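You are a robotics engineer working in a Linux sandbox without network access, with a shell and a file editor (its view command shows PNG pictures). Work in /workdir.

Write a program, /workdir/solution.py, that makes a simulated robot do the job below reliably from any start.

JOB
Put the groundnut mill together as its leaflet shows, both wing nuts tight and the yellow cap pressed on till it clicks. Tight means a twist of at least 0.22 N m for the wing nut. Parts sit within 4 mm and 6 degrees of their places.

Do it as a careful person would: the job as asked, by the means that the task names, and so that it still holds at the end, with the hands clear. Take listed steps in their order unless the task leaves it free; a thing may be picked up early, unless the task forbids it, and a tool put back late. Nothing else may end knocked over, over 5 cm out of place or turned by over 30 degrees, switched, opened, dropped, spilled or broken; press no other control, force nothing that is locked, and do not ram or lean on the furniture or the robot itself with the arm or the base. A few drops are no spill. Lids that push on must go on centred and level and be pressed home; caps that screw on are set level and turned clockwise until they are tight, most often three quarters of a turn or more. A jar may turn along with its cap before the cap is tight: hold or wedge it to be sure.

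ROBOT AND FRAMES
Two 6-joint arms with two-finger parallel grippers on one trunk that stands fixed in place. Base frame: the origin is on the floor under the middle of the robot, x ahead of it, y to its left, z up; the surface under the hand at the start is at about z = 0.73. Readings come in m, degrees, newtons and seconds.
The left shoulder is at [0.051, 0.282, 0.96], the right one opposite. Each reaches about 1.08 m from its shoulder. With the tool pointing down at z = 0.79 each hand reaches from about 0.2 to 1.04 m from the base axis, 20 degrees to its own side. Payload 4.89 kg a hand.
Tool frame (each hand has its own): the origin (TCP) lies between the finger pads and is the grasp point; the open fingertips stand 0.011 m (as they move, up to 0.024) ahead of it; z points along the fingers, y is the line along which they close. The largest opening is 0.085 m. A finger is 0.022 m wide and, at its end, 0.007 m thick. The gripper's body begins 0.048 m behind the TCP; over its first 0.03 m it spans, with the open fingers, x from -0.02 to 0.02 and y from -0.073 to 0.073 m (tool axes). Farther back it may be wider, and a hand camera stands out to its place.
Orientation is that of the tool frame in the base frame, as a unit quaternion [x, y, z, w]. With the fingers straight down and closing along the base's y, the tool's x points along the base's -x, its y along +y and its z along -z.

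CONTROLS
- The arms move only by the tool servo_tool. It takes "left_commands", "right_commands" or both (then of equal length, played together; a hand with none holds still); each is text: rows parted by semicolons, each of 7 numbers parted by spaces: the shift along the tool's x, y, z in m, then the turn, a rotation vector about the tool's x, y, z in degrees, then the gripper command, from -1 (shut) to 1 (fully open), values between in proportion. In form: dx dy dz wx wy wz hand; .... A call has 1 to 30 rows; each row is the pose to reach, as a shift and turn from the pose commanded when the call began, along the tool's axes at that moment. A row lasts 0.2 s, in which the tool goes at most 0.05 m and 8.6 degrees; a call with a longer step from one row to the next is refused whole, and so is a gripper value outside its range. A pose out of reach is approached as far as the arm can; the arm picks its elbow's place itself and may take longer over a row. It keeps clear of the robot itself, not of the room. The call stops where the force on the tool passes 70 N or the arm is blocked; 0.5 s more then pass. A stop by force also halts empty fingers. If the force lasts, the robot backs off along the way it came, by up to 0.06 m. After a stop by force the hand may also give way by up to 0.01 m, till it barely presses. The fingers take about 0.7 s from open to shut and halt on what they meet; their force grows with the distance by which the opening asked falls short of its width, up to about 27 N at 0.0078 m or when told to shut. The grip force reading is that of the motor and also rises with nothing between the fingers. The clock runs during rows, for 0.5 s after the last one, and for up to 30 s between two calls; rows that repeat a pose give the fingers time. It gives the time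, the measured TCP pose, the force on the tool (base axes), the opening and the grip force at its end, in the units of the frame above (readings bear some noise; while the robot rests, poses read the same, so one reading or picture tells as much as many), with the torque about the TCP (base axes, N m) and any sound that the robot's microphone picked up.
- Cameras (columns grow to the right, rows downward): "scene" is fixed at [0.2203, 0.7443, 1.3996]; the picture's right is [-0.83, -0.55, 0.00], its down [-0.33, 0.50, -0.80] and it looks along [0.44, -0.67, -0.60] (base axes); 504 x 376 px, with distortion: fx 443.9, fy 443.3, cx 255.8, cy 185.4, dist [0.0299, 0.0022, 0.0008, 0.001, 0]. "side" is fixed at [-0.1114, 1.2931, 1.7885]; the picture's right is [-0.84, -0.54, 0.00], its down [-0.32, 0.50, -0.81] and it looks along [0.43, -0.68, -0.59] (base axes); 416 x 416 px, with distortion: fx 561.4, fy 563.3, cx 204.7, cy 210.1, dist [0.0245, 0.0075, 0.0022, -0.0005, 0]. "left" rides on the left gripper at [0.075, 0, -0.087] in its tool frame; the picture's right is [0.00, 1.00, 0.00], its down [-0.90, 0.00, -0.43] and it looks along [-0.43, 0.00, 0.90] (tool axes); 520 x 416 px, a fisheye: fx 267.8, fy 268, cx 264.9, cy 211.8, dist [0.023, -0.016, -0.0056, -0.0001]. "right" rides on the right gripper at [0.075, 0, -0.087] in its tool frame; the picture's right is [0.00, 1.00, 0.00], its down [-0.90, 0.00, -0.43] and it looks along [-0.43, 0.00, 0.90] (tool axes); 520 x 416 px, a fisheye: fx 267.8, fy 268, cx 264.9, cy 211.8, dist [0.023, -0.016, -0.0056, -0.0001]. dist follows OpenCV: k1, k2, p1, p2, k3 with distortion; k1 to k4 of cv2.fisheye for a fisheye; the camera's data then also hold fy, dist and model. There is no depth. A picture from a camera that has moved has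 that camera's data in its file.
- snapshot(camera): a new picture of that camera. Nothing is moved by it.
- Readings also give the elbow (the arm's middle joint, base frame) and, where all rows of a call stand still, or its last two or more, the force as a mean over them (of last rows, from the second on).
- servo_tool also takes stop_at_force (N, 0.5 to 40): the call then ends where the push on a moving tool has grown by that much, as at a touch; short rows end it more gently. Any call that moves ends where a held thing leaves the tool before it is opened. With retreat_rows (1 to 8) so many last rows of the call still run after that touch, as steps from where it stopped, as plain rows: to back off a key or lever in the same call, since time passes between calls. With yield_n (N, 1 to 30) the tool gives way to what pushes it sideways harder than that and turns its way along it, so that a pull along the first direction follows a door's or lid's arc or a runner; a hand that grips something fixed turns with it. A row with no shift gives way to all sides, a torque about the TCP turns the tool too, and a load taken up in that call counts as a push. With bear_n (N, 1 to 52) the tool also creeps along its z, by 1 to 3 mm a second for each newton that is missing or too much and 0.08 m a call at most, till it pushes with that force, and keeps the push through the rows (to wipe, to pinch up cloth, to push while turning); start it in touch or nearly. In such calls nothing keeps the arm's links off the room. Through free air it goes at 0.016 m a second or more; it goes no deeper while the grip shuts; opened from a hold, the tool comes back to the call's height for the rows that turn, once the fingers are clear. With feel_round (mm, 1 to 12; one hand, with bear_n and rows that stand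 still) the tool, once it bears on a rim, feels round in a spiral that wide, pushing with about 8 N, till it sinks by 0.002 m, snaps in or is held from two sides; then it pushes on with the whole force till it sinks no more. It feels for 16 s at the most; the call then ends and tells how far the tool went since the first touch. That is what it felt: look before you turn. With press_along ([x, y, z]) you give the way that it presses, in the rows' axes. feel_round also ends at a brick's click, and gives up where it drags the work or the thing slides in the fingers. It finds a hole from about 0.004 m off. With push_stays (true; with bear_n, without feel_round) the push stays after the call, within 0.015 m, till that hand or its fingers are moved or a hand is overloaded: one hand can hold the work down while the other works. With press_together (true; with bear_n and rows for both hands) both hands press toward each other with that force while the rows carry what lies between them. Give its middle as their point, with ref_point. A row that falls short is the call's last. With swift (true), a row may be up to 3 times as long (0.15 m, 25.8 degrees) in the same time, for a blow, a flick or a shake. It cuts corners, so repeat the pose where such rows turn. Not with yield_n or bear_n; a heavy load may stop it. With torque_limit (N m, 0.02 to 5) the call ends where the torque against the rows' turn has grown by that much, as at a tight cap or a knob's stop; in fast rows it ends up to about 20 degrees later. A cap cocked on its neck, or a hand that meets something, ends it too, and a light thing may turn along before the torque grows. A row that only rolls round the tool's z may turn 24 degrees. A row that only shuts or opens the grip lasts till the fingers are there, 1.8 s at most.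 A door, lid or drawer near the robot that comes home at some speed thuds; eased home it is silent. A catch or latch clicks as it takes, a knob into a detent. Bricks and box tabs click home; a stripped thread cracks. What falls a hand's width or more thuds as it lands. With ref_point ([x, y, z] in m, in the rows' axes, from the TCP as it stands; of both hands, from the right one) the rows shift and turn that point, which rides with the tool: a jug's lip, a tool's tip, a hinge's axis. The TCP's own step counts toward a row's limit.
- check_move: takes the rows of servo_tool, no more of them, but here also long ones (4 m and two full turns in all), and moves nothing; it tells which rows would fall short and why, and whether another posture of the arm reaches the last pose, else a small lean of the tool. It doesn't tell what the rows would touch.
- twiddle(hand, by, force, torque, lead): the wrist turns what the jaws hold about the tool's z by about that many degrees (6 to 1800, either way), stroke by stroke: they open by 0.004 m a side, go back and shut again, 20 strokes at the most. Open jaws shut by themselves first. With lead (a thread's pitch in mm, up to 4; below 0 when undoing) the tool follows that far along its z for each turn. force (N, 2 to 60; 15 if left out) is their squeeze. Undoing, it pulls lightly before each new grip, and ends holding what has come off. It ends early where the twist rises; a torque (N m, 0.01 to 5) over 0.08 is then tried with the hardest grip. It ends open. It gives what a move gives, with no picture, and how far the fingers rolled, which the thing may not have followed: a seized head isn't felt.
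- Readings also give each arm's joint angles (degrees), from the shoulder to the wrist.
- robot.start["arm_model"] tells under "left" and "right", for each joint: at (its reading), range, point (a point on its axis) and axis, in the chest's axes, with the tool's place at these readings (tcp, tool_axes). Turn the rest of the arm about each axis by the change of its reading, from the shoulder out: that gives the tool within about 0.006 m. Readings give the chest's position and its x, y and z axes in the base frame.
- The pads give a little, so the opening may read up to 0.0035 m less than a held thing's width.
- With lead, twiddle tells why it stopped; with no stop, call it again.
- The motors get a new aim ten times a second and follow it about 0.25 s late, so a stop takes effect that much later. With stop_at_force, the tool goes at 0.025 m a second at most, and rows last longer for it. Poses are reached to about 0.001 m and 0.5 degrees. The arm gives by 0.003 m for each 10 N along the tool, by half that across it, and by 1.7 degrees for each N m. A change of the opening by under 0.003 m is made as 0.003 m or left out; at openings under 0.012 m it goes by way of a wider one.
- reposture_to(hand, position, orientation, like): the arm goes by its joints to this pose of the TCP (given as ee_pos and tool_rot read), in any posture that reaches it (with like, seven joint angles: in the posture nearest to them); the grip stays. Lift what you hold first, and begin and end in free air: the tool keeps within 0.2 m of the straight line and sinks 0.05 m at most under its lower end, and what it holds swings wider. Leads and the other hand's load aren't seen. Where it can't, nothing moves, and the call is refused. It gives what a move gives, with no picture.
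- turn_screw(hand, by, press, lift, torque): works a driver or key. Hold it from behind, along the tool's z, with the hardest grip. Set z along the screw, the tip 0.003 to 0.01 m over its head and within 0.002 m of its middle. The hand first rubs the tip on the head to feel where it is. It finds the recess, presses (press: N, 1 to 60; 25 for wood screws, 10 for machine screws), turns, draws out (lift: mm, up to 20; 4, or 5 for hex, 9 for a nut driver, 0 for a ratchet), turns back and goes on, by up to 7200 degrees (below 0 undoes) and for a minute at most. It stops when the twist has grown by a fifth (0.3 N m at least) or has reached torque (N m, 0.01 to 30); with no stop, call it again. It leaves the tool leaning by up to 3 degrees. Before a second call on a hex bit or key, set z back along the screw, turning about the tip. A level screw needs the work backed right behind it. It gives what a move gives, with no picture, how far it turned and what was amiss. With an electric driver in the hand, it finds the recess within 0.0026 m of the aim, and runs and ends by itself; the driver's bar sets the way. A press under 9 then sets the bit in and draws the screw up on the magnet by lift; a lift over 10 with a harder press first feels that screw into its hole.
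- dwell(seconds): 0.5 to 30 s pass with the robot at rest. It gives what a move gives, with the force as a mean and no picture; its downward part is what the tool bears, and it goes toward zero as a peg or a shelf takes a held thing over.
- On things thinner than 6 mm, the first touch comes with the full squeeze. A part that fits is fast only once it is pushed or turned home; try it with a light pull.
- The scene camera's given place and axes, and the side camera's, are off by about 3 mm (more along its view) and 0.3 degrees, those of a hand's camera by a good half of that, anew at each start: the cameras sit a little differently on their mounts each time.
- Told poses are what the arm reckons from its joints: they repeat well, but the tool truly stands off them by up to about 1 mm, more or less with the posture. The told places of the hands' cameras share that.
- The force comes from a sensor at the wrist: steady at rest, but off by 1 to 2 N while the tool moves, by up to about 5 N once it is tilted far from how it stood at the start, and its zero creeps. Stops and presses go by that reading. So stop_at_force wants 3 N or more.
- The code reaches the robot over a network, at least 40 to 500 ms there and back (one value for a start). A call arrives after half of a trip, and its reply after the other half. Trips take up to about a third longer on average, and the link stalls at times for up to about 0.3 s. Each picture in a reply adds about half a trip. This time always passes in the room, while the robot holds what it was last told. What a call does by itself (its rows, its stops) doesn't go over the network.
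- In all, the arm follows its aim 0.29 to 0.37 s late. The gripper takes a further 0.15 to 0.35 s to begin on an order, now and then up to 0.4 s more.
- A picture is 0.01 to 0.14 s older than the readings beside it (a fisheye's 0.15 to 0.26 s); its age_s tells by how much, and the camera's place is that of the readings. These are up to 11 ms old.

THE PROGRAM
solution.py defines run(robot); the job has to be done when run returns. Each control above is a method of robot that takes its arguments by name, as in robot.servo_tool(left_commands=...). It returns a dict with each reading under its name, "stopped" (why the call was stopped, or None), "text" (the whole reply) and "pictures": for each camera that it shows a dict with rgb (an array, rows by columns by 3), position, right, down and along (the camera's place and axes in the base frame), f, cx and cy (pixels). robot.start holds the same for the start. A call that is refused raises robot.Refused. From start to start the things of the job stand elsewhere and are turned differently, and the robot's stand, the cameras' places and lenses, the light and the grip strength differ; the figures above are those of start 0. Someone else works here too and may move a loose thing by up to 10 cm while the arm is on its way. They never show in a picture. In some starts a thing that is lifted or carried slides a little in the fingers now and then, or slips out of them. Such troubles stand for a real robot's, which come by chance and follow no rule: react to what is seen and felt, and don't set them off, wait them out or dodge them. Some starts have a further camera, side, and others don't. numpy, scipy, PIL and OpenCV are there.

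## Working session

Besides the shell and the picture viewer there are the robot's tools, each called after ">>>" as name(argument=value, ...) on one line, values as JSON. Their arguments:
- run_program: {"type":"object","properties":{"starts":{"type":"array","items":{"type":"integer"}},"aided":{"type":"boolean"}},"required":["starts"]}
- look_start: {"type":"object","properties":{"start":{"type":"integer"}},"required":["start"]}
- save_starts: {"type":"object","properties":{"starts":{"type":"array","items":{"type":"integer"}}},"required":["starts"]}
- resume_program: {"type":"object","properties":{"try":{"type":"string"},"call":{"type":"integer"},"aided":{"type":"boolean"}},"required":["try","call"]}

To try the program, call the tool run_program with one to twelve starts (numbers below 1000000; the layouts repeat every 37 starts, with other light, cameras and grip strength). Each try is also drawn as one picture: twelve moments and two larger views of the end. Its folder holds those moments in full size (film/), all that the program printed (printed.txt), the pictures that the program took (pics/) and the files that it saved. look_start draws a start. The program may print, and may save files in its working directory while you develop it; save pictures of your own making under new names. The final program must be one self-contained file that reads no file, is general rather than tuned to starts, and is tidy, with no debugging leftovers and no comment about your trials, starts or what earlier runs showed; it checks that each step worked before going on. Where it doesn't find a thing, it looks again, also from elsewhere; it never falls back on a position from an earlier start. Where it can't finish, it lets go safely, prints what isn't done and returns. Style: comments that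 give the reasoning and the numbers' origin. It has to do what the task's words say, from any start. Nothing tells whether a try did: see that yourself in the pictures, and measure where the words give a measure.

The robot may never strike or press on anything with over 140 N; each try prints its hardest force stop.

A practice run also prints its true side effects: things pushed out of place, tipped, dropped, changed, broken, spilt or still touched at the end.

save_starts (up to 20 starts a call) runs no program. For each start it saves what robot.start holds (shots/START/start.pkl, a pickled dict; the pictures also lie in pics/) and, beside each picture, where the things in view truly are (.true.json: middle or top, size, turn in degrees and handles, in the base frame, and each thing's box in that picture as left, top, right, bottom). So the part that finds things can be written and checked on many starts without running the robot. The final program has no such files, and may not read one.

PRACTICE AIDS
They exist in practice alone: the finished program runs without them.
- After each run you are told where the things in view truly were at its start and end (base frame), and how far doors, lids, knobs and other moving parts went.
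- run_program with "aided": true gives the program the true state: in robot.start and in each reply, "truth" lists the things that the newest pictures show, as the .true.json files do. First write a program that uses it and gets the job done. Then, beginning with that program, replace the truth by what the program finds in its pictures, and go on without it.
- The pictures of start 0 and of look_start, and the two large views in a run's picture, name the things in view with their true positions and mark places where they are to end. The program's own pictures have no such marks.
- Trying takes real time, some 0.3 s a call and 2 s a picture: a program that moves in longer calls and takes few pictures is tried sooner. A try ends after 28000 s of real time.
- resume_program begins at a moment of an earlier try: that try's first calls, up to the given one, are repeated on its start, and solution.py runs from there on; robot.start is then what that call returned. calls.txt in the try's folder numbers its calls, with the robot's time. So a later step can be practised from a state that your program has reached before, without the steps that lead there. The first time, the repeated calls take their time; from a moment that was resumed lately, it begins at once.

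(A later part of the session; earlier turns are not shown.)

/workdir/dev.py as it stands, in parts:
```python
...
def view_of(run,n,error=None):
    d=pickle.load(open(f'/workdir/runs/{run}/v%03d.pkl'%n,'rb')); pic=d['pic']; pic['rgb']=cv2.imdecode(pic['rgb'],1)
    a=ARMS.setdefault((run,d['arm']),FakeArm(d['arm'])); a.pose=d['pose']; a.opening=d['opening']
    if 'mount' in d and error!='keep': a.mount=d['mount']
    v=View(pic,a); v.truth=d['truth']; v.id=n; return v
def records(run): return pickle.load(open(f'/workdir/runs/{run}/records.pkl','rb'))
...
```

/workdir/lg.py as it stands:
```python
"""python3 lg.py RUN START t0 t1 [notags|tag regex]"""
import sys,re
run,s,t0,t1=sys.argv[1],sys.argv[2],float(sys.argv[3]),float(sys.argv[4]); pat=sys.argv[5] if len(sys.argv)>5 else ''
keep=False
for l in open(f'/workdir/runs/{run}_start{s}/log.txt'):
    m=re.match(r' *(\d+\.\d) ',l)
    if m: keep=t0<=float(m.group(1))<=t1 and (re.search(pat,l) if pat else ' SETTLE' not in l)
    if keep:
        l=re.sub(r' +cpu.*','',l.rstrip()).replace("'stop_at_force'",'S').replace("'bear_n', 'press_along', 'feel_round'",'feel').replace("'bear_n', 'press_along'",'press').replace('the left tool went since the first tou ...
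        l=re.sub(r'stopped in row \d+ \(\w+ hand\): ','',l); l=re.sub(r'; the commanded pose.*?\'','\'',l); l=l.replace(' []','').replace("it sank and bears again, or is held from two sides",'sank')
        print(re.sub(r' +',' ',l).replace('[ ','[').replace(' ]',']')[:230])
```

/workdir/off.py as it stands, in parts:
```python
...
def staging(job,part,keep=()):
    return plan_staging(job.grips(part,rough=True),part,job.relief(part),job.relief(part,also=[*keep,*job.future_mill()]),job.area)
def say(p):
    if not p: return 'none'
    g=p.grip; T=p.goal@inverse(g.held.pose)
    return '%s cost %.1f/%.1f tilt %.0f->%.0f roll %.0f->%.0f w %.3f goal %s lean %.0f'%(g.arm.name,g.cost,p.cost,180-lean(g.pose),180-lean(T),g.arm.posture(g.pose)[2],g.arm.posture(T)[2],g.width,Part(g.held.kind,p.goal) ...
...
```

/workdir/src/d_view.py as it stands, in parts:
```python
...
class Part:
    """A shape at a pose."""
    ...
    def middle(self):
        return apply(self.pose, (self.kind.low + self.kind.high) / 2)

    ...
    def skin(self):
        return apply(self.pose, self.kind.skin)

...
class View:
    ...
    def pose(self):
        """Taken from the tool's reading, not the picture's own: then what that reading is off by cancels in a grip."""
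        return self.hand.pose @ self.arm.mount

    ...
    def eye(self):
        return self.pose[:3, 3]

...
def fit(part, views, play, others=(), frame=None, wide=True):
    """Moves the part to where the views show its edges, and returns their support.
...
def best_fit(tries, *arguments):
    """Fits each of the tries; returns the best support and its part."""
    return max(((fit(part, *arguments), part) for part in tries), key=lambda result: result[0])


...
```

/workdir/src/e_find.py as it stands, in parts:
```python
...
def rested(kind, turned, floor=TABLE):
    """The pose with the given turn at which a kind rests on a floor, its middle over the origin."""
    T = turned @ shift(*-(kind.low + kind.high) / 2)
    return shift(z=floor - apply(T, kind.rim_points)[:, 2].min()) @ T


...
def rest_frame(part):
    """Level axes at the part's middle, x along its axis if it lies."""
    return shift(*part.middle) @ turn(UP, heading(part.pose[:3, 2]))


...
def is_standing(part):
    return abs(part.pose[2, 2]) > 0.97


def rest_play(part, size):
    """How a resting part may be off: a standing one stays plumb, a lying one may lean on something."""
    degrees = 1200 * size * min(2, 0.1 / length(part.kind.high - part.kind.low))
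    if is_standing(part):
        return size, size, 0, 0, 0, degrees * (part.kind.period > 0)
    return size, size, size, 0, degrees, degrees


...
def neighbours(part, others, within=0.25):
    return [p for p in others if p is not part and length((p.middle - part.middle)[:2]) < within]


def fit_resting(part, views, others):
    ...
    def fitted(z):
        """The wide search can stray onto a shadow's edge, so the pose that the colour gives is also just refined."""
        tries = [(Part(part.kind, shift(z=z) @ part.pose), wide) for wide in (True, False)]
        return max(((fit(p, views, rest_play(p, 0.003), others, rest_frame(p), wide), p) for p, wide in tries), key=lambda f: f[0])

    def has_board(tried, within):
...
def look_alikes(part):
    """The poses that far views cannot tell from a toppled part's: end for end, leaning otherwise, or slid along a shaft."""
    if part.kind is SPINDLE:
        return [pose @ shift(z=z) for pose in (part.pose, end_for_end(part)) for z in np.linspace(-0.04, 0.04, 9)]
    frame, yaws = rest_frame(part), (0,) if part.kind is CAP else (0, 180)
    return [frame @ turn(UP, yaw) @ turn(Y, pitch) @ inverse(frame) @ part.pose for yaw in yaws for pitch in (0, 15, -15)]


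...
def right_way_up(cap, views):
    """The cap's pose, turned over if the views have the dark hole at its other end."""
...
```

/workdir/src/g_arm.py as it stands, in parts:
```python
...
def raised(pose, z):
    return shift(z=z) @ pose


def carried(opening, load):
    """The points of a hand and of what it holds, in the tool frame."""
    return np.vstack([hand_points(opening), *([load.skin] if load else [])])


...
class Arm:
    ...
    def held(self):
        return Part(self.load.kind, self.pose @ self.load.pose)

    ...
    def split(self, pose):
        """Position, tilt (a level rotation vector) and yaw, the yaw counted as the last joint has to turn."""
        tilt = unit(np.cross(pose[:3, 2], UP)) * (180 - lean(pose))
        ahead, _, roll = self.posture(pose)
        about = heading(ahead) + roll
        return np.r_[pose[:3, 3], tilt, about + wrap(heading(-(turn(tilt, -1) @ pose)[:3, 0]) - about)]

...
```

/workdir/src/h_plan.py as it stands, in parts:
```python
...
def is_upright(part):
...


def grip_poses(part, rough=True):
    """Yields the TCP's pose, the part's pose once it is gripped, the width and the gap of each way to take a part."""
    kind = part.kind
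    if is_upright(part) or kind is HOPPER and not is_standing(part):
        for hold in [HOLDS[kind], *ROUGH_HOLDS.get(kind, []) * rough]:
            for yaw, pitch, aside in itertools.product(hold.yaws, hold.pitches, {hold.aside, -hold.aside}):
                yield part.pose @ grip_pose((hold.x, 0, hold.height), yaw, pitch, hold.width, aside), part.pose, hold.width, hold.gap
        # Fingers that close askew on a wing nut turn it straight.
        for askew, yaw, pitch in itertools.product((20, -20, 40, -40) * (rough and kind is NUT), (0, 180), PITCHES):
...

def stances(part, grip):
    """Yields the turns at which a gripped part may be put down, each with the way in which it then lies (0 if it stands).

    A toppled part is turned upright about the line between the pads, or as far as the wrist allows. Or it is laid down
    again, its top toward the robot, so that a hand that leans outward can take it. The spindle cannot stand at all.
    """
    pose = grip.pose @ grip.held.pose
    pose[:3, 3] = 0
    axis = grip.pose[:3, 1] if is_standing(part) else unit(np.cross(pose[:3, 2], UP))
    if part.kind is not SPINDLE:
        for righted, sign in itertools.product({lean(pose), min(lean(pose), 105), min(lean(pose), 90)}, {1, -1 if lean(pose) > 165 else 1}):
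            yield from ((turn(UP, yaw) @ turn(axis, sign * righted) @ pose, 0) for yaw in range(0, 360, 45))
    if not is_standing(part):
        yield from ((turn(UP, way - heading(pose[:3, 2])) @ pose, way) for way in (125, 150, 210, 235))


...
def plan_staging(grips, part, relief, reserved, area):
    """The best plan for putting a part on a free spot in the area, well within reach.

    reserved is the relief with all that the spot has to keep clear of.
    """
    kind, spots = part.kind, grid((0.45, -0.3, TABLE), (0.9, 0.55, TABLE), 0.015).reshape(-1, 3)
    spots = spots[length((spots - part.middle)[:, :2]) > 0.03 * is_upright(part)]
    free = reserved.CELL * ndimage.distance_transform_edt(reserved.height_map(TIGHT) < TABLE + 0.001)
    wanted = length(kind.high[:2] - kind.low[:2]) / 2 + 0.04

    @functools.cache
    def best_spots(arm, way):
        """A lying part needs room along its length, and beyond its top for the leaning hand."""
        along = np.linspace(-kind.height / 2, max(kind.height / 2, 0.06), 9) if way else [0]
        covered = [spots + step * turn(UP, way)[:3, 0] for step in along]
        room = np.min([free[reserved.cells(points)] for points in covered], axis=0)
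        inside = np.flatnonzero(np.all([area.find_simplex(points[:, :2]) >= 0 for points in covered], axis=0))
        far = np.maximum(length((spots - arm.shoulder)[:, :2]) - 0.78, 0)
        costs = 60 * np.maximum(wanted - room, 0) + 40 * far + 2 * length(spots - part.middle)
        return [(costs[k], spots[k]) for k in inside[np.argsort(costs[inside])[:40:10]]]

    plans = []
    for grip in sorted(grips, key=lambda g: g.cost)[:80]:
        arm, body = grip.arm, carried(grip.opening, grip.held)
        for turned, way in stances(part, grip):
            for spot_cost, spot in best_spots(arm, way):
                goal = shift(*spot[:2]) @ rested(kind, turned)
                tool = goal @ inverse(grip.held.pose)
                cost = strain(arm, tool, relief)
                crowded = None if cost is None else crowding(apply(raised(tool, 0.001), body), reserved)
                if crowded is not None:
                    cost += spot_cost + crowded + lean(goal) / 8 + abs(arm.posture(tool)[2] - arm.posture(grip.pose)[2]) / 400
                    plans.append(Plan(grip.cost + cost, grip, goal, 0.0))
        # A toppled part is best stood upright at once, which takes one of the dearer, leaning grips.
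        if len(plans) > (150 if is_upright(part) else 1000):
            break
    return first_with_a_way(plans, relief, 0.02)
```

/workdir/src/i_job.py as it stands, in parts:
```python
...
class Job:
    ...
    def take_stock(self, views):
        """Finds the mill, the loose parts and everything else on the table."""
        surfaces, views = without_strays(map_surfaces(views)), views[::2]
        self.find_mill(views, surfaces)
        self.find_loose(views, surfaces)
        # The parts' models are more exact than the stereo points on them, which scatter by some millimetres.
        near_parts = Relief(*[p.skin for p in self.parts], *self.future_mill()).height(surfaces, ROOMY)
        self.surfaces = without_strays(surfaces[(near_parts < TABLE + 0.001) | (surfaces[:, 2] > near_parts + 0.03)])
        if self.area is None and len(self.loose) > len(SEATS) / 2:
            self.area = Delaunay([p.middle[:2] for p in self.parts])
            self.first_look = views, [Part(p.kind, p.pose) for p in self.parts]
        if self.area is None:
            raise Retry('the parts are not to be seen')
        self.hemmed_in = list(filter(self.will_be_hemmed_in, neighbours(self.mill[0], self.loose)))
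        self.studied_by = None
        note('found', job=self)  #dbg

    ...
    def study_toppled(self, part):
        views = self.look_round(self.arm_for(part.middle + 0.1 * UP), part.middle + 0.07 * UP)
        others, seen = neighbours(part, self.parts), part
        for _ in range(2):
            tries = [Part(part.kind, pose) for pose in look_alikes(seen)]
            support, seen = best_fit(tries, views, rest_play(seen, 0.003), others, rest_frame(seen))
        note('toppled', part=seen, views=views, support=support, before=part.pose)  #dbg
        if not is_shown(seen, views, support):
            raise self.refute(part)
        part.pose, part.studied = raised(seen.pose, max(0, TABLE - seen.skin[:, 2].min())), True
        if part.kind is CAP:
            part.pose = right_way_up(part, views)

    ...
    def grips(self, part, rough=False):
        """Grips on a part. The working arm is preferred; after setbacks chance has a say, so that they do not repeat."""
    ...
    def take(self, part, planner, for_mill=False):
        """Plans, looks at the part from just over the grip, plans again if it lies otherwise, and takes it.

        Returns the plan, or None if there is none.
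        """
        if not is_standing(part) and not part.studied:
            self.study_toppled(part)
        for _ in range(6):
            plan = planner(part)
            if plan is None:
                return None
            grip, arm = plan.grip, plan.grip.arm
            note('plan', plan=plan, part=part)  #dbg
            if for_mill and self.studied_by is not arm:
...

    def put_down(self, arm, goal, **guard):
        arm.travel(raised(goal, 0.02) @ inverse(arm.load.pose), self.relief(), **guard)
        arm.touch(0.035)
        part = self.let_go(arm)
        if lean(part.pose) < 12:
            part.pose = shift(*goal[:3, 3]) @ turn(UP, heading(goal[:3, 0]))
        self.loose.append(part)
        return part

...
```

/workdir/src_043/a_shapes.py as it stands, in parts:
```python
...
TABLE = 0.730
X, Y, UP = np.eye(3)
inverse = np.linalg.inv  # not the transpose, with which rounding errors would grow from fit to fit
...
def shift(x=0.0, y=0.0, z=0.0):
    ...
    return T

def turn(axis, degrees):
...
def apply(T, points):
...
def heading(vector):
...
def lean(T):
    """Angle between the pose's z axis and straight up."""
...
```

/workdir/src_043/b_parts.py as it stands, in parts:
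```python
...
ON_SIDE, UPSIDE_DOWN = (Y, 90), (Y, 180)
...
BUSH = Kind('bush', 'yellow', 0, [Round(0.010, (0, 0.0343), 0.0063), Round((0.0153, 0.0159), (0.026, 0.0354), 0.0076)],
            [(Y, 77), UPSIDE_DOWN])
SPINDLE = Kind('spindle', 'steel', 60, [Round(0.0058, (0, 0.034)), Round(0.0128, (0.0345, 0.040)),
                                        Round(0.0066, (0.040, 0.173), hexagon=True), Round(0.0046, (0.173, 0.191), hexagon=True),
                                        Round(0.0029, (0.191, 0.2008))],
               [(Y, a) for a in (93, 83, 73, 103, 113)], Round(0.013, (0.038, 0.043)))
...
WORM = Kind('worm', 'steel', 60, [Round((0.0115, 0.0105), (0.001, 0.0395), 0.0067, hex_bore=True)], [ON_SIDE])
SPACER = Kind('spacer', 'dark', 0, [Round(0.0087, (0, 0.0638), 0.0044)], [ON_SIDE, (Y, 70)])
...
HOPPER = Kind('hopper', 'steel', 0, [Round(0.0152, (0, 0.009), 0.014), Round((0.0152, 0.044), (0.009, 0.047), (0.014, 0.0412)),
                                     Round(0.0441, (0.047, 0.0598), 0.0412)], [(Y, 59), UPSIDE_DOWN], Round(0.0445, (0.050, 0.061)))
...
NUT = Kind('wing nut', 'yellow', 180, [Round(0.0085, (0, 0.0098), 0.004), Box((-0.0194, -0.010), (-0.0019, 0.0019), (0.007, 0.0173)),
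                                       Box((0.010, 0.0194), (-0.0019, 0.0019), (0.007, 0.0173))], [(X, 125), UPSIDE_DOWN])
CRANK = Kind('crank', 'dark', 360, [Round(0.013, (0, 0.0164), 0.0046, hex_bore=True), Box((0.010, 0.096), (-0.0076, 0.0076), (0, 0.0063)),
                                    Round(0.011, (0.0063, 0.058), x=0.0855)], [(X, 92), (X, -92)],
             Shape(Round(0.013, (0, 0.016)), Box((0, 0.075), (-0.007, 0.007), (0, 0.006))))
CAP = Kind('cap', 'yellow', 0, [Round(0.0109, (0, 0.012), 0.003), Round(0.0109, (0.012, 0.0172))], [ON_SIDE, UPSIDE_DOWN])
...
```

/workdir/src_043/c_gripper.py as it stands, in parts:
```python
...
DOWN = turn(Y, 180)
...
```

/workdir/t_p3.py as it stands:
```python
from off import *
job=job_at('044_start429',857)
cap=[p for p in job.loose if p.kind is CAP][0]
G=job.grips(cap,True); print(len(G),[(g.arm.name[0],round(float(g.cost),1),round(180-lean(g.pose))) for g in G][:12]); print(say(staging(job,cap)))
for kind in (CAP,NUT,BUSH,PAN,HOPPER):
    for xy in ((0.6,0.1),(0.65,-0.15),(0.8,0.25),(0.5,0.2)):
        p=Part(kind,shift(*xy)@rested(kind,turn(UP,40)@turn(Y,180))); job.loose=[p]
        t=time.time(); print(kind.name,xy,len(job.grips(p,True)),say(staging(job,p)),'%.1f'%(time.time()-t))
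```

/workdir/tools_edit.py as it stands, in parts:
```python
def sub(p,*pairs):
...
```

```bash
cd /workdir && cat > e1.py <<'E'
from tools_edit import sub
sub('h_plan.py',
("""    if part.kind is not SPINDLE:
        for righted, sign in itertools.product({lean(pose), min(lean(pose), 105), min(lean(pose), 90)}, {1, -1 if lean(pose) > 165 else 1}):
            yield from ((turn(UP, yaw) @ turn(axis, sign * righted) @ pose, 0) for yaw in range(0, 360, 45))
""","""    turns = {min(lean(pose), most) for most in (180, 105, 90)} if part.kind is not SPINDLE else ()
    if is_upside_down(part):
        turns = (90, -90, 105, -105) if can_tip(grip) else (0,)
    yield from ((turn(UP, yaw) @ turn(axis, righted) @ pose, 0) for righted in turns for yaw in range(0, 360, 45))
"""),
("""def stances(part, grip):""","""def can_tip(grip):
    \"\"\"Whether the hand leans enough to turn a part by a right angle; it can lean by 63 degrees the other way.\"\"\"
    return lean(grip.pose) < 153


def stances(part, grip):"""),
("""def grip_poses(part, rough=True):""","""def is_upside_down(part):
    return part.pose[2, 2] < -0.97


def grip_poses(part, rough=True):"""),
("0.03 * is_upright(part)]","0.03 * is_standing(part)]"),
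("""    for grip in sorted(grips, key=lambda g: g.cost)[:80]:
        arm, body = grip.arm, carried(grip.opening, grip.held)
        for turned, way in stances(part, grip):
            for spot_cost, spot in best_spots(arm, way):
                goal = shift(*spot[:2]) @ rested(kind, turned)
""","""    for grip in sorted(grips, key=lambda g: (is_upside_down(part) and not can_tip(g), g.cost))[:80]:
        arm, body = grip.arm, carried(grip.opening, grip.held)
        for turned, way in stances(part, grip):
            # Fingertips that reach past a small part have to let it fall the last few millimetres.
            rest = rested(kind, turned)
            fall = max(0, TABLE - 0.0005 - apply(rest @ inverse(grip.held.pose), body)[:, 2].min())
            for spot_cost, spot in best_spots(arm, way) * int(fall < 0.008):
                goal = shift(*spot[:2], fall) @ rest
"""),
("cost += spot_cost + crowded + lean(goal) / 8 +","cost += spot_cost + crowded + 500 * fall + lean(goal) / 8 +"),
)
sub('i_job.py',
("part.pose = shift(*goal[:3, 3]) @ turn(UP, heading(goal[:3, 0]))","part.pose = shift(*goal[:2, 3], floor) @ turn(UP, heading(goal[:3, 0]))") if 0 else ("def put_down(self, arm, goal, **guard):","def put_down(self, arm, goal, **guard):"),
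)
E
python3 e1.py && cat >> t_p3.py <<'E'
for kind in (CAP,NUT,BUSH,SPACER,WORM,CRANK,HOPPER):
    for xy in ((0.6,0.1),(0.8,0.25)):
        p=Part(kind,shift(*xy)@rested(kind,turn(UP,40)@kind.rests[1])); job.loose=[p]
        t=time.time(); print('lying',kind.name,xy,len(job.grips(p,True)),say(staging(job,p)),'%.1f'%(time.time()-t))
E
python3 t_p3.py
```

```text
4 [('r', 4.9, 30), ('r', 5.1, 38), ('r', 4.6, 30), ('r', 5.4, 38)]
none
cap (0.6, 0.1) 343 none 1.7
cap (0.65, -0.15) 272 none 1.6
cap (0.8, 0.25) 133 left cost 0.7/23.3 tilt 0->0 roll 18->16 w 0.022 goal [0.78   0.275  0.7386] lean 180 1.6
cap (0.5, 0.2) 412 none 1.7
wing nut (0.6, 0.1) 28 right cost 0.6/23.2 tilt 0->0 roll 96->95 w 0.039 goal [0.57   0.095  0.7387] lean 180 0.9
wing nut (0.65, -0.15) 26 right cost 0.7/23.3 tilt 0->0 roll -63->-61 w 0.039 goal [ 0.63   -0.175   0.7387] lean 180 0.8
wing nut (0.8, 0.25) 16 left cost 1.1/23.8 tilt 0->0 roll 133->131 w 0.039 goal [0.78   0.275  0.7387] lean 180 0.6
wing nut (0.5, 0.2) 40 right cost 0.1/22.6 tilt 0->0 roll 86->87 w 0.039 goal [0.495  0.17   0.7387] lean 180 1.2
bush (0.6, 0.1) 343 right cost 3.1/16.6 tilt 45->60 roll 26->36 w 0.031 goal [0.57   0.095  0.7442] lean 75 2.0
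bush (0.65, -0.15) 272 right cost 3.3/16.8 tilt 45->60 roll -13->-5 w 0.031 goal [ 0.585  -0.16    0.7442] lean 75 2.0
bush (0.8, 0.25) 135 left cost 3.8/17.6 tilt 45->60 roll -27->-116 w 0.031 goal [0.735  0.305  0.7442] lean 75 1.9
bush (0.5, 0.2) 412 right cost 3.1/16.6 tilt 45->60 roll 68->89 w 0.031 goal [0.495  0.17   0.7442] lean 75 1.8
pan (0.6, 0.1) 0 none 0.1
pan (0.65, -0.15) 0 none 0.1
pan (0.8, 0.25) 0 none 0.1
pan (0.5, 0.2) 0 none 0.1
hopper (0.6, 0.1) 390 right cost 2.0/17.4 tilt 30->60 roll -53->-60 w 0.033 goal [0.57   0.095  0.7741] lean 90 1.9
hopper (0.65, -0.15) 348 right cost 2.5/17.4 tilt 38->52 roll -8->-16 w 0.033 goal [ 0.63   -0.115   0.7741] lean 90 2.0
hopper (0.8, 0.25) 170 left cost 3.7/18.2 tilt 45->45 roll 95->71 w 0.033 goal [0.75   0.29   0.7741] lean 90 2.1
hopper (0.5, 0.2) 452 right cost 2.0/17.4 tilt 30->60 roll 67->84 w 0.033 goal [0.495  0.17   0.7741] lean 90 1.9
lying cap (0.6, 0.1) 104 right cost 0.1/11.6 tilt 0->0 roll -84->2 w 0.017 goal [0.6    0.095  0.7409] lean 90 1.3
lying cap (0.8, 0.25) 44 left cost 1.2/12.7 tilt 0->0 roll -47->38 w 0.017 goal [0.795  0.245  0.7409] lean 90 1.0
lying wing nut (0.6, 0.1) 26 right cost 0.2/16.1 tilt 0->0 roll 97->22 w 0.039 goal [0.6    0.095  0.7376] lean 125 0.6
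lying wing nut (0.8, 0.25) 16 left cost 3.5/12.5 tilt 30->60 roll 143->18 w 0.039 goal [0.735 0.245 0.742] lean 35 0.6
lying bush (0.6, 0.1) 104 left cost 3.2/6.4 tilt 30->47 roll -136->-111 w 0.031 goal [0.6    0.095  0.7477] lean 0 1.2
lying bush (0.8, 0.25) 44 left cost 2.9/6.2 tilt 30->47 roll 33->-2 w 0.031 goal [0.795  0.245  0.7477] lean 0 1.1
lying spacer (0.6, 0.1) 352 right cost 2.2/6.3 tilt 30->60 roll 7->69 w 0.018 goal [0.6    0.095  0.7619] lean 0 1.7
lying spacer (0.8, 0.25) 138 left cost 3.4/7.0 tilt 38->52 roll 29->-2 w 0.018 goal [0.795  0.245  0.7619] lean 0 1.5
lying worm (0.6, 0.1) 104 left cost 3.8/7.9 tilt 30->60 roll -135->-111 w 0.024 goal [0.6    0.095  0.7493] lean 0 1.2
lying worm (0.8, 0.25) 44 left cost 3.6/7.2 tilt 38->52 roll 29->41 w 0.024 goal [0.765  0.275  0.7493] lean 0 1.0
lying crank (0.6, 0.1) 22 right cost 0.4/12.4 tilt 0->0 roll -84->90 w 0.021 goal [0.585  0.11   0.7425] lean 92 0.6
lying crank (0.8, 0.25) 7 left cost 1.4/13.3 tilt 0->0 roll -49->-123 w 0.021 goal [0.675  0.29   0.7425] lean 92 0.4
lying hopper (0.6, 0.1) 8 right cost 1.8/4.4 tilt 24->38 roll -12->-12 w 0.004 goal [0.585  0.095  0.7599] lean 0 0.7
lying hopper (0.8, 0.25) 7 left cost 3.2/5.4 tilt 31->30 roll -164->-100 w 0.004 goal [0.795  0.26   0.7599] lean 0 0.7
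```

```bash
cd /workdir && sed -i 's/fall = max(0, TABLE - 0.0005 - apply/fall = max(0, TABLE - apply/' src/h_plan.py && python3 t_p3.py
```

```text
4 [('r', 4.9, 30), ('r', 5.1, 38), ('r', 4.6, 30), ('r', 5.4, 38)]
right cost 4.7/22.4 tilt 30->60 roll 111->78 w 0.022 goal [ 0.675  -0.085   0.7448] lean 90
cap (0.6, 0.1) 343 right cost 3.0/18.5 tilt 45->60 roll 84->104 w 0.022 goal [0.57   0.095  0.7468] lean 75 1.6
cap (0.65, -0.15) 272 right cost 3.1/18.7 tilt 45->60 roll 2->1 w 0.022 goal [ 0.585  -0.175   0.7468] lean 75 1.7
cap (0.8, 0.25) 133 left cost 4.4/19.6 tilt 55->50 roll 34->14 w 0.022 goal [0.75   0.29   0.7473] lean 75 1.5
cap (0.5, 0.2) 412 right cost 3.0/18.5 tilt 45->60 roll 90->117 w 0.022 goal [0.495  0.17   0.7468] lean 75 1.6
wing nut (0.6, 0.1) 28 right cost 3.0/19.5 tilt 45->60 roll -100->-121 w 0.039 goal [0.585  0.05   0.7462] lean 75 0.8
wing nut (0.65, -0.15) 26 right cost 3.2/19.8 tilt 45->60 roll -74->-7 w 0.039 goal [ 0.585  -0.145   0.7462] lean 75 0.8
wing nut (0.8, 0.25) 16 left cost 4.4/21.0 tilt 45->60 roll -50->18 w 0.039 goal [0.72   0.23   0.7462] lean 75 0.6
wing nut (0.5, 0.2) 40 right cost 3.4/19.9 tilt 45->60 roll 103->54 w 0.039 goal [0.495  0.17   0.7462] lean 75 1.0
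bush (0.6, 0.1) 343 right cost 3.1/16.6 tilt 45->60 roll 26->36 w 0.031 goal [0.57   0.095  0.7442] lean 75 1.8
bush (0.65, -0.15) 272 right cost 3.3/16.8 tilt 45->60 roll -13->-5 w 0.031 goal [ 0.585  -0.16    0.7442] lean 75 1.8
bush (0.8, 0.25) 135 left cost 3.8/17.6 tilt 45->60 roll -27->-116 w 0.031 goal [0.735  0.305  0.7442] lean 75 1.7
bush (0.5, 0.2) 412 right cost 3.1/16.6 tilt 45->60 roll 68->89 w 0.031 goal [0.495  0.17   0.7442] lean 75 1.8
pan (0.6, 0.1) 0 none 0.1
pan (0.65, -0.15) 0 none 0.1
pan (0.8, 0.25) 0 none 0.1
pan (0.5, 0.2) 0 none 0.1
hopper (0.6, 0.1) 390 right cost 2.0/17.4 tilt 30->60 roll -53->-60 w 0.033 goal [0.57   0.095  0.7741] lean 90 1.8
hopper (0.65, -0.15) 348 right cost 2.5/17.4 tilt 38->52 roll -8->-16 w 0.033 goal [ 0.63   -0.115   0.7741] lean 90 1.9
hopper (0.8, 0.25) 170 left cost 3.7/18.2 tilt 45->45 roll 95->71 w 0.033 goal [0.75   0.29   0.7741] lean 90 2.0
hopper (0.5, 0.2) 452 right cost 2.0/17.4 tilt 30->60 roll 67->84 w 0.033 goal [0.495  0.17   0.7741] lean 90 1.8
lying cap (0.6, 0.1) 104 left cost 3.8/10.8 tilt 30->60 roll -135->-111 w 0.022 goal [0.6    0.095  0.7444] lean 0 1.2
lying cap (0.8, 0.25) 44 left cost 4.2/10.2 tilt 45->45 roll 26->-1 w 0.022 goal [0.78   0.23   0.7444] lean 0 1.0
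lying wing nut (0.6, 0.1) 26 right cost 0.2/16.1 tilt 0->0 roll 97->22 w 0.039 goal [0.6    0.095  0.7376] lean 125 0.6
lying wing nut (0.8, 0.25) 16 left cost 3.5/12.5 tilt 30->60 roll 143->18 w 0.039 goal [0.735 0.245 0.742] lean 35 0.6
lying bush (0.6, 0.1) 104 left cost 3.2/6.4 tilt 30->47 roll -136->-111 w 0.031 goal [0.6    0.095  0.7477] lean 0 1.2
lying bush (0.8, 0.25) 44 left cost 2.9/6.2 tilt 30->47 roll 33->-2 w 0.031 goal [0.795  0.245  0.7477] lean 0 1.0
lying spacer (0.6, 0.1) 352 right cost 2.2/6.3 tilt 30->60 roll 7->69 w 0.018 goal [0.6    0.095  0.7619] lean 0 1.6
lying spacer (0.8, 0.25) 138 left cost 3.4/7.0 tilt 38->52 roll 29->-2 w 0.018 goal [0.795  0.245  0.7619] lean 0 1.5
lying worm (0.6, 0.1) 104 left cost 3.8/7.9 tilt 30->60 roll -135->-111 w 0.024 goal [0.6    0.095  0.7493] lean 0 1.2
lying worm (0.8, 0.25) 44 left cost 3.6/7.2 tilt 38->52 roll 29->41 w 0.024 goal [0.765  0.275  0.7493] lean 0 1.0
lying crank (0.6, 0.1) 22 right cost 0.4/12.4 tilt 0->0 roll -84->90 w 0.021 goal [0.585  0.11   0.7425] lean 92 0.6
lying crank (0.8, 0.25) 7 left cost 3.7/9.9 tilt 30->60 roll -39->35 w 0.021 goal [0.795  0.26   0.7627] lean 2 0.4
lying hopper (0.6, 0.1) 8 right cost 1.8/4.4 tilt 24->38 roll -12->-12 w 0.004 goal [0.585  0.095  0.7599] lean 0 0.7
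lying hopper (0.8, 0.25) 7 left cost 3.2/5.4 tilt 31->30 roll -164->-100 w 0.004 goal [0.795  0.26   0.7599] lean 0 0.7
```

```bash
cd /workdir && cat > e1.py <<'E'
from tools_edit import sub
sub('h_plan.py',
("""                goal = shift(*spot[:2], fall) @ rest
                tool = goal @ inverse(grip.held.pose)
""","""                goal = shift(*spot[:2]) @ rest
                tool = raised(goal, fall) @ inverse(grip.held.pose)
"""),
)
E
python3 e1.py && python3 t_p3.py | head -3 && python3 build.py resume 043_start429 805
```

```text
4 [('r', 4.9, 30), ('r', 5.1, 38), ('r', 4.6, 30), ('r', 5.4, 38)]
right cost 4.7/22.4 tilt 30->60 roll 111->78 w 0.022 goal [ 0.675  -0.085   0.7409] lean 90
cap (0.6, 0.1) 343 right cost 3.0/18.5 tilt 45->60 roll 84->104 w 0.022 goal [0.57   0.095  0.7428] lean 75 1.7
2328 lines
```

>>> resume_program(try="runs/043_start429", call=805, aided=true)

```text
start 429: the program ran to its end; ended at 2594 s after 355 calls; force stops 0; side effects: none; picture: runs/045_start429/film.png
truly, at the start (base frame, m): mill base middle [0.758, 0.067, 0.823], turned 89.0 degrees; paste pan middle [0.776, 0.351, 0.747], turned 93.0 degrees; spindle bush middle [0.84, 0.243, 0.748], turned 70.0 degrees; mill spindle middle [0.801, -0.119, 0.843], turned -94.0 degrees; grinding burr middle [0.529, 0.332, 0.737], turned -8.0 degrees; feed worm middle [0.586, 0.166, 0.75], turned -14.0 degrees; post spacer middle [0.725, -0.133, 0.762], turned -83.0 degrees; post spacer middle [0.506, -0.048, 0.762], turned 6.0 degrees; post spacer middle [0.604, -0.213, 0.762], turned 148.0 degrees; post spacer middle [0.721, -0.211, 0.762], turned -80.0 degrees; grinding plate middle [0.602, 0.044, 0.736], turned -79.0 degrees; mill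 hopper middle [0.65, 0.303, 0.76], turned 107.0 degrees; mill bridge middle [0.474, 0.201, 0.736], turned 84.0 degrees; mill crank middle [0.588, -0.119, 0.759], turned -96.0 degrees; wing nut middle [0.53, -0.146, 0.739], turned -100.0 degrees; wing nut middle [0.85, 0.025, 0.739], turned 118.0 degrees
truly, at the end (base frame, m): mill base middle [0.759, 0.066, 0.823], turned 88.0 degrees; paste pan middle [0.759, 0.065, 0.761], turned 73.0 degrees; spindle bush middle [0.759, 0.065, 0.767], turned 52.0 degrees; mill spindle middle [0.76, 0.065, 0.852], turned -93.0 degrees; grinding burr middle [0.76, 0.066, 0.799], turned -32.0 degrees; feed worm middle [0.759, 0.065, 0.826], turned -33.0 degrees; post spacer middle [0.756, -0.003, 0.853], turned -50.0 degrees; post spacer middle [0.763, 0.133, 0.776], turned 20.0 degrees; post spacer middle [0.757, -0.002, 0.776], turned 159.0 degrees; post spacer middle [0.763, 0.133, 0.853], turned -52.0 degrees; grinding plate middle [0.76, 0.065, 0.814], turned -92.0 degrees; mill hopper middle [0.759, 0.065, 0.841], turned 92.0 degrees; mill bridge middle [0.76, 0.065, 0.891], turned 88.0 degrees; mill crank middle [0.757, 0.021, 0.952], turned -93.0 degrees; wing nut middle [0.757, -0.002, 0.906], turned -110.0 degrees; wing nut middle [0.762, 0.134, 0.906], turned 134.0 degrees
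Trying again: there is no way to take the cap.
Trying again: there is no way to take the cap.
Trying again: the cap slipped out of the fingers.
Trying again: the cap has shifted in the fingers.
The mill is together.
```

```bash
cd /workdir && python3 lg.py 045 429 0 3000 "cap|RETRY|STEP|PRESSED|CRANK" | cut -c1-220 | head -60; grep -A22 "FOUND" runs/045_start429/log.txt | grep "^ *cap"
```

```text
1861.8 STEP 805 recover 15 cap
1947.5 STEP 857 advance 15 cap
1947.5 PLAN cap [0.8028 -0.0084 0.7506] right cost 5.7/21.6 tilt 45->60 roll 101->124 rise 0.000 goal [0.6228 -0.0208 0.7405]
1975.3 REFIT cap [0.8004 -0.0039 0.7506] sup 0.46 moved [-2.3 4.4 0.] rot [0. 0. 0.] [213]
1975.3 RETRY why there is no way to take the cap
1975.3 STEP 863 recover 15 cap
2061.3 STEP 915 advance 15 cap
2061.3 PLAN cap [0.803 -0.0084 0.7506] right cost 6.6/22.4 tilt 45->60 roll 101->124 rise 0.000 goal [0.6228 -0.0208 0.7405]
2095.4 REFIT cap [0.8004 -0.0042 0.7506] sup 0.47 moved [-2.6 4.2 0.] rot [0. 0. 0.] [238]
2095.4 RETRY why there is no way to take the cap
2095.4 STEP 923 recover 15 cap
2181.4 STEP 975 advance 15 cap
2181.4 PLAN cap [0.8025 -0.0088 0.7506] right cost 7.1/22.9 tilt 45->60 roll 101->124 rise 0.000 goal [0.6228 -0.0208 0.7405]
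2215.7 REFIT cap [0.8004 -0.0043 0.7506] sup 0.46 moved [-2.2 4.5 0.] rot [0. 0. 0.] [263]
2215.7 PLAN cap [0.8004 -0.0043 0.7506] right cost 5.5/22.6 tilt 38->52 roll 115->82 rise 0.000 goal [0.6707 -0.0776 0.7409]
2232.9 REFIT cap [0.7997 -0.0062 0.7506] sup 0.46 moved [-0.6 -1.9 0.] rot [0. 0. 0.] [264]
2250.6 RETRY why the cap slipped out of the fingers
2250.6 STEP 995 recover 15 cap
2335.8 STEP 1047 advance 15 cap
2335.8 PLAN cap [0.6886 -0.1371 0.7386] left cost 0.2/0.2 tilt 0->0 roll 17->14 rise 0.000 goal [0.759 0.0645 0.946]
2351.9 PLAN cap [0.6886 -0.1371 0.7386] left cost 0.0/0.0 tilt 0->0 roll 2->-1 rise 0.000 goal [0.7594 0.0636 0.946]
2361.2 REFIT cap [0.6885 -0.1372 0.7386] sup 0.40 moved [-0.1 -0.1 0.] rot [0. 0. 0.] ERR [0.5 -1.2 -2.4] tilt 90/0.0 [291]
2378.4 LOAD cap [0.7614 0.0592 0.9666] sup 0.10 moved [-3. -3.2 2.8] rot [-0.6 1.7 0.] ERR [-1.6 -3.8 -47.4] tilt 23/1.8 why 0.21 [292]
2378.4 RETRY why the cap has shifted in the fingers
2378.4 STEP 1062 recover 15 cap
2420.2 SEATED cap [0.7579 0.0621 0.9545] sup 0.17 moved [-1.6 -1.4 -0.1] rot [0. 0. -0.] ERR [64.9 201.1 215.5] tilt 0/0.0 colour 0.0 [293, 294]
2420.2 SEATED cap [0.7598 0.0638 0.9599] sup 0.13 moved [0.3 0.3 5.3] rot [0.4 2.1 0.] ERR [66.8 202.8 220.9] tilt 0/2.1 colour 0.0 [293, 294]
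2504.5 STEP 1124 advance 15 cap
2504.5 PLAN cap [0.6923 -0.1389 0.7386] right cost 0.0/0.2 tilt 0->0 roll -58->-59 rise 0.000 goal [0.759 0.0642 0.946]
2520.9 PLAN cap [0.6923 -0.1389 0.7386] right cost 0.1/0.3 tilt 0->0 roll -13->-14 rise 0.000 goal [0.7598 0.0638 0.946]
2531.1 REFIT cap [0.693 -0.1392 0.7386] sup 0.68 moved [0.7 -0.3 0.] rot [0. 0. 0.] [321]
2547.8 LOAD cap [0.7616 0.0645 0.9686] sup 0.48 moved [-0.8 -0. 0.9] rot [-0. -0.6 0.] ERR [0.6 0.5 -1.4] tilt 0/0.5 why 0.49 [322]
2565.1 REFIT cap [0.759 0.0644 0.9546] sup 0.64 moved [0.1 0.2 0.] rot [0. 0. 0.] ERR [-0. 0.4 0.6] tilt 0/0.0 [323, 324]
2565.1 SEATED cap [0.7593 0.0637 0.9529] sup 0.76 moved [0.4 -0.5 -1.7] rot [0. 0. -0.] ERR [0.3 -0.3 -1.1] tilt 0/0.0 colour 0.9656 [323, 324]
2565.1 STEP 1148 advance 15 cap
2575.1 PRESSED clicked True top 0.2316
2584.7 REFIT cap [0.7592 0.0652 0.9546] sup 0.57 moved [-0.5 0.9 0.] rot [0. 0. 0.] ERR [-0.8 1.2 1.6] tilt 0/0.0 [325, 326]
2584.7 CRANK crank [0.7574 0.0224 0.9537] sup 0.39 moved [-0.4 -0.7 0.7] rot [0. 0. -0.3] ERR [0.4 1.4 1.7] yaw -0.4 tilt 3/0.0 zero -1.0239 [325, 326]
          cap [ 0.8028 -0.0084  0.7506] lean 180 ERR [ 0.8  0.6 -2.4] tilt 180/180.0
          cap [ 0.803  -0.0084  0.7506] lean 180 ERR [ 1.   0.6 -2.4] tilt 180/180.0
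          cap [ 0.8025 -0.0088  0.7506] lean 180 ERR [ 0.5  0.2 -2.4] tilt 180/180.0
          cap [ 0.6886 -0.1371  0.7386] lean 0 ERR [ 0.6 -1.1 -2.4] tilt 90/0.0
          cap [ 0.6923 -0.1389  0.7386] lean 0 ERR [-0.7  0.1 -0.4] tilt 0/0.0
```

```bash
cd /workdir && cat > e1.py <<'E'
from tools_edit import sub
sub('e_find.py',
("""        return max(((fit(p, views, rest_play(p, 0.003), others, rest_frame(p), wide), p) for p, wide in tries), key=lambda f: f[0])
""","""        play = np.maximum(rest_play(part, 0.003), (0, 0, z / 8, 0, 0, 0))  # boards differ a little in height
        return max(((fit(p, views, play, others, rest_frame(p), wide), p) for p, wide in tries), key=lambda f: f[0])
"""),
("""    frame, yaws = rest_frame(part), (0,) if part.kind is CAP else (0, 180)
    return [frame @ turn(UP, yaw) @ turn(Y, pitch) @ inverse(frame) @ part.pose for yaw in yaws for pitch in (0, 15, -15)]
""","""    if part.kind is CAP:  # it is about as wide as it is high
        turns = [np.eye(4), *[turn(UP, yaw) @ turn(*ON_SIDE) for yaw in range(0, 180, 20)]]
        return [shift(*part.middle[:2]) @ rested(CAP, turned, max(TABLE, part.skin[:, 2].min())) for turned in turns]
    frame = rest_frame(part)
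    return [frame @ turn(UP, yaw) @ turn(Y, pitch) @ inverse(frame) @ part.pose for yaw in (0, 180) for pitch in (0, 15, -15)]


def best_look_alike(part, views, others):
    \"\"\"The support of the best match among a part's look-alikes in close views, and that match.\"\"\"
    for _ in range(2):
        tries = [Part(part.kind, pose) for pose in look_alikes(part)]
        support, part = max(((fit(p, views, rest_play(p, 0.003), others, rest_frame(p)), p) for p in tries), key=lambda f: f[0])
    return support, part
"""),
)
sub('i_job.py',
("""        others, seen = neighbours(part, self.parts), part
        for _ in range(2):
            tries = [Part(part.kind, pose) for pose in look_alikes(seen)]
            support, seen = best_fit(tries, views, rest_play(seen, 0.003), others, rest_frame(seen))
""","""        support, seen = best_look_alike(part, views, neighbours(part, self.parts))
"""),
("""        if not is_standing(part) and not part.studied:""","""        if not part.studied and (part.kind is CAP or not is_standing(part)):"""),
("""            self.first_look = views, [Part(p.kind, p.pose) for p in self.parts]
""","""            self.first_look = views, [Part(p.kind, p.pose) for p in self.parts]
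            for part in self.loose:
                part.studied = is_upright(part)  # as it was laid out
"""),
)
E
python3 e1.py && cat > t_cap.py <<'E'
from dev import *
import glob
for d in sorted(glob.glob('/workdir/runs/04[135]*')):
    run=d.split('/')[-1]
    try: R=records(run)
    except Exception: continue
    for r in R:
        if r['part'] and r['part'][0]=='cap' and r['tag'] in('refit','toppled') and r['part'][1][2,3]<0.8 and r['support']>0.2:
            V=[view_of(run,i) for i in r['views']]; cap=Part(CAP,r['part'][1])
            s=sorted((round(float(fit(p,V,rest_play(p,0.003),[],rest_frame(p))),2),round(lean(p.pose))) for p in [Part(CAP,T) for T in look_alikes(cap)])[::-1]
            sup,p=best_look_alike(cap,V,[]); T=right_way_up(p,V)
            print(run,r['tag'],r['views'],'lean %.0f -> %.0f'%(lean(cap.pose),lean(T)),'sup %.2f %.2f'%(r['support'],sup),s[:3],[(t['tilt'],t['yaw']) for t in V[0].truth if t['name']=='spindle cap'],round(heading(T[:3,2])))
E
python3 t_cap.py
```

```text
041_start408 refit [141] lean 0 -> 0 sup 0.67 0.67 [(0.67, 0), (0.38, 97), (0.37, 95)] [] 0
041_start408 refit [171] lean 0 -> 0 sup 0.67 0.67 [(0.67, 0), (0.44, 81), (0.38, 90)] [] 0
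041_start410 refit [124] lean 0 -> 0 sup 0.55 0.55 [(0.55, 0), (0.35, 77), (0.31, 82)] [] 0
041_start411 refit [135] lean 0 -> 0 sup 0.47 0.48 [(0.47, 0), (0.36, 88), (0.35, 91)] [] 0
041_start413 refit [103] lean 0 -> 0 sup 0.53 0.53 [(0.53, 0), (0.38, 92), (0.37, 93)] [] 0
041_start416 refit [129] lean 0 -> 0 sup 0.72 0.72 [(0.72, 0), (0.42, 94), (0.39, 88)] [] 0
041_start419 refit [96] lean 0 -> 0 sup 0.65 0.65 [(0.65, 0), (0.34, 82), (0.33, 95)] [] 0
041_start420 refit [95] lean 0 -> 0 sup 0.53 0.53 [(0.53, 0), (0.31, 91), (0.3, 90)] [] 0
041_start422 refit [102] lean 0 -> 0 sup 0.62 0.62 [(0.62, 0), (0.35, 97), (0.33, 94)] [] 0
043_start424 refit [126] lean 0 -> 0 sup 0.65 0.66 [(0.66, 0), (0.34, 88), (0.33, 94)] [] 0
043_start425 refit [154] lean 0 -> 0 sup 0.60 0.60 [(0.6, 0), (0.33, 97), (0.33, 95)] [] 0
043_start428 refit [129] lean 0 -> 0 sup 0.63 0.63 [(0.63, 0), (0.33, 95), (0.33, 93)] [] 0
043_start429 refit [188] lean 0 -> 0 sup 0.62 0.62 [(0.62, 0), (0.37, 90), (0.37, 88)] [] 0
043_start429 refit [215] lean 0 -> 180 sup 0.49 0.49 [(0.49, 0), (0.45, 94), (0.45, 93)] [] 0
043_start429 refit [248] lean 0 -> 180 sup 0.48 0.48 [(0.48, 0), (0.43, 94), (0.43, 93)] [] 0
043_start429 refit [305] lean 0 -> 180 sup 0.47 0.47 [(0.46, 0), (0.44, 93), (0.44, 93)] [] 0
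043_start429 refit [338] lean 0 -> 180 sup 0.49 0.49 [(0.49, 0), (0.47, 94), (0.47, 94)] [] 0
045_start429 refit [213] lean 180 -> 89 sup 0.46 0.47 [(0.47, 89), (0.46, 89), (0.45, 0)] [] 20
045_start429 refit [238] lean 180 -> 89 sup 0.47 0.48 [(0.48, 89), (0.46, 89), (0.45, 0)] [] 21
045_start429 refit [263] lean 180 -> 91 sup 0.46 0.49 [(0.49, 91), (0.45, 0), (0.35, 92)] [] 21
045_start429 refit [264] lean 180 -> 180 sup 0.46 0.46 [(0.46, 0), (0.44, 89), (0.43, 90)] [] 0
045_start429 refit [291] lean 0 -> 95 sup 0.40 0.58 [(0.58, 95), (0.58, 95), (0.57, 95)] [(90, 50.0)] 140
045_start429 refit [321] lean 0 -> 0 sup 0.68 0.68 [(0.68, 0), (0.36, 89), (0.34, 98)] [] 0
```

```bash
cd /workdir && cat > e1.py <<'E'
from tools_edit import sub
sub('e_find.py',
("turns = [np.eye(4), *[turn(UP, yaw) @ turn(*ON_SIDE)","turns = [np.eye(4), DOWN, *[turn(UP, yaw) @ turn(*ON_SIDE)"),
)
E
python3 e1.py && python3 t_cap.py | tail -10; python3 build.py resume 043_start429 805
```

```text
043_start429 refit [215] lean 0 -> 180 sup 0.49 0.50 [(0.5, 180), (0.49, 0), (0.45, 94)] [] 0
043_start429 refit [248] lean 0 -> 180 sup 0.48 0.50 [(0.5, 180), (0.48, 0), (0.43, 94)] [] 0
043_start429 refit [305] lean 0 -> 180 sup 0.47 0.49 [(0.49, 180), (0.46, 0), (0.44, 93)] [] 0
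043_start429 refit [338] lean 0 -> 180 sup 0.49 0.51 [(0.51, 180), (0.49, 0), (0.47, 94)] [] 0
045_start429 refit [213] lean 180 -> 89 sup 0.46 0.47 [(0.47, 89), (0.46, 180), (0.46, 89)] [] 20
045_start429 refit [238] lean 180 -> 89 sup 0.47 0.48 [(0.48, 89), (0.47, 180), (0.46, 89)] [] 21
045_start429 refit [263] lean 180 -> 91 sup 0.46 0.49 [(0.49, 91), (0.46, 180), (0.45, 0)] [] 21
045_start429 refit [264] lean 180 -> 180 sup 0.46 0.46 [(0.46, 180), (0.46, 0), (0.44, 89)] [] 0
045_start429 refit [291] lean 0 -> 95 sup 0.40 0.58 [(0.58, 95), (0.58, 95), (0.57, 95)] [(90, 50.0)] 140
045_start429 refit [321] lean 0 -> 0 sup 0.68 0.68 [(0.68, 0), (0.61, 180), (0.36, 89)] [] 0
2339 lines
```

>>> resume_program(try="runs/043_start429", call=805, aided=true)

```text
start 429: the program ran to its end; ended at 2500 s after 321 calls; force stops 0; side effects: none; picture: runs/046_start429/film.png
truly, at the start (base frame, m): mill base middle [0.758, 0.067, 0.823], turned 89.0 degrees; paste pan middle [0.776, 0.351, 0.747], turned 93.0 degrees; spindle bush middle [0.84, 0.243, 0.748], turned 70.0 degrees; mill spindle middle [0.801, -0.119, 0.843], turned -94.0 degrees; grinding burr middle [0.529, 0.332, 0.737], turned -8.0 degrees; feed worm middle [0.586, 0.166, 0.75], turned -14.0 degrees; post spacer middle [0.725, -0.133, 0.762], turned -83.0 degrees; post spacer middle [0.506, -0.048, 0.762], turned 6.0 degrees; post spacer middle [0.604, -0.213, 0.762], turned 148.0 degrees; post spacer middle [0.721, -0.211, 0.762], turned -80.0 degrees; grinding plate middle [0.602, 0.044, 0.736], turned -79.0 degrees; mill hopper middle [0.65, 0.303, 0.76], turned 107.0 degrees; mill bridge middle [0.474, 0.201, 0.736], turned 84.0 degrees; mill crank middle [0.588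, -0.119, 0.759], turned -96.0 degrees; wing nut middle [0.53, -0.146, 0.739], turned -100.0 degrees; wing nut middle [0.85, 0.025, 0.739], turned 118.0 degrees
truly, at the end (base frame, m): mill base middle [0.759, 0.066, 0.823], turned 88.0 degrees; paste pan middle [0.759, 0.065, 0.761], turned 73.0 degrees; spindle bush middle [0.759, 0.065, 0.767], turned 52.0 degrees; mill spindle middle [0.76, 0.065, 0.852], turned -93.0 degrees; grinding burr middle [0.76, 0.066, 0.799], turned -32.0 degrees; feed worm middle [0.759, 0.065, 0.826], turned -34.0 degrees; post spacer middle [0.756, -0.003, 0.853], turned -50.0 degrees; post spacer middle [0.763, 0.133, 0.776], turned 20.0 degrees; post spacer middle [0.757, -0.002, 0.776], turned 159.0 degrees; post spacer middle [0.763, 0.133, 0.853], turned -52.0 degrees; grinding plate middle [0.76, 0.065, 0.814], turned -92.0 degrees; mill hopper middle [0.759, 0.065, 0.841], turned 92.0 degrees; mill bridge middle [0.76, 0.065, 0.891], turned 88.0 degrees; mill crank middle [0.757, 0.021, 0.952], turned -93.0 degrees; wing nut middle [0.757, -0.002, 0.906], turned -110.0 degrees; wing nut middle [0.762, 0.134, 0.906], turned 134.0 degrees
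Trying again: there is no way to put the cap in.
The mill is together.
```

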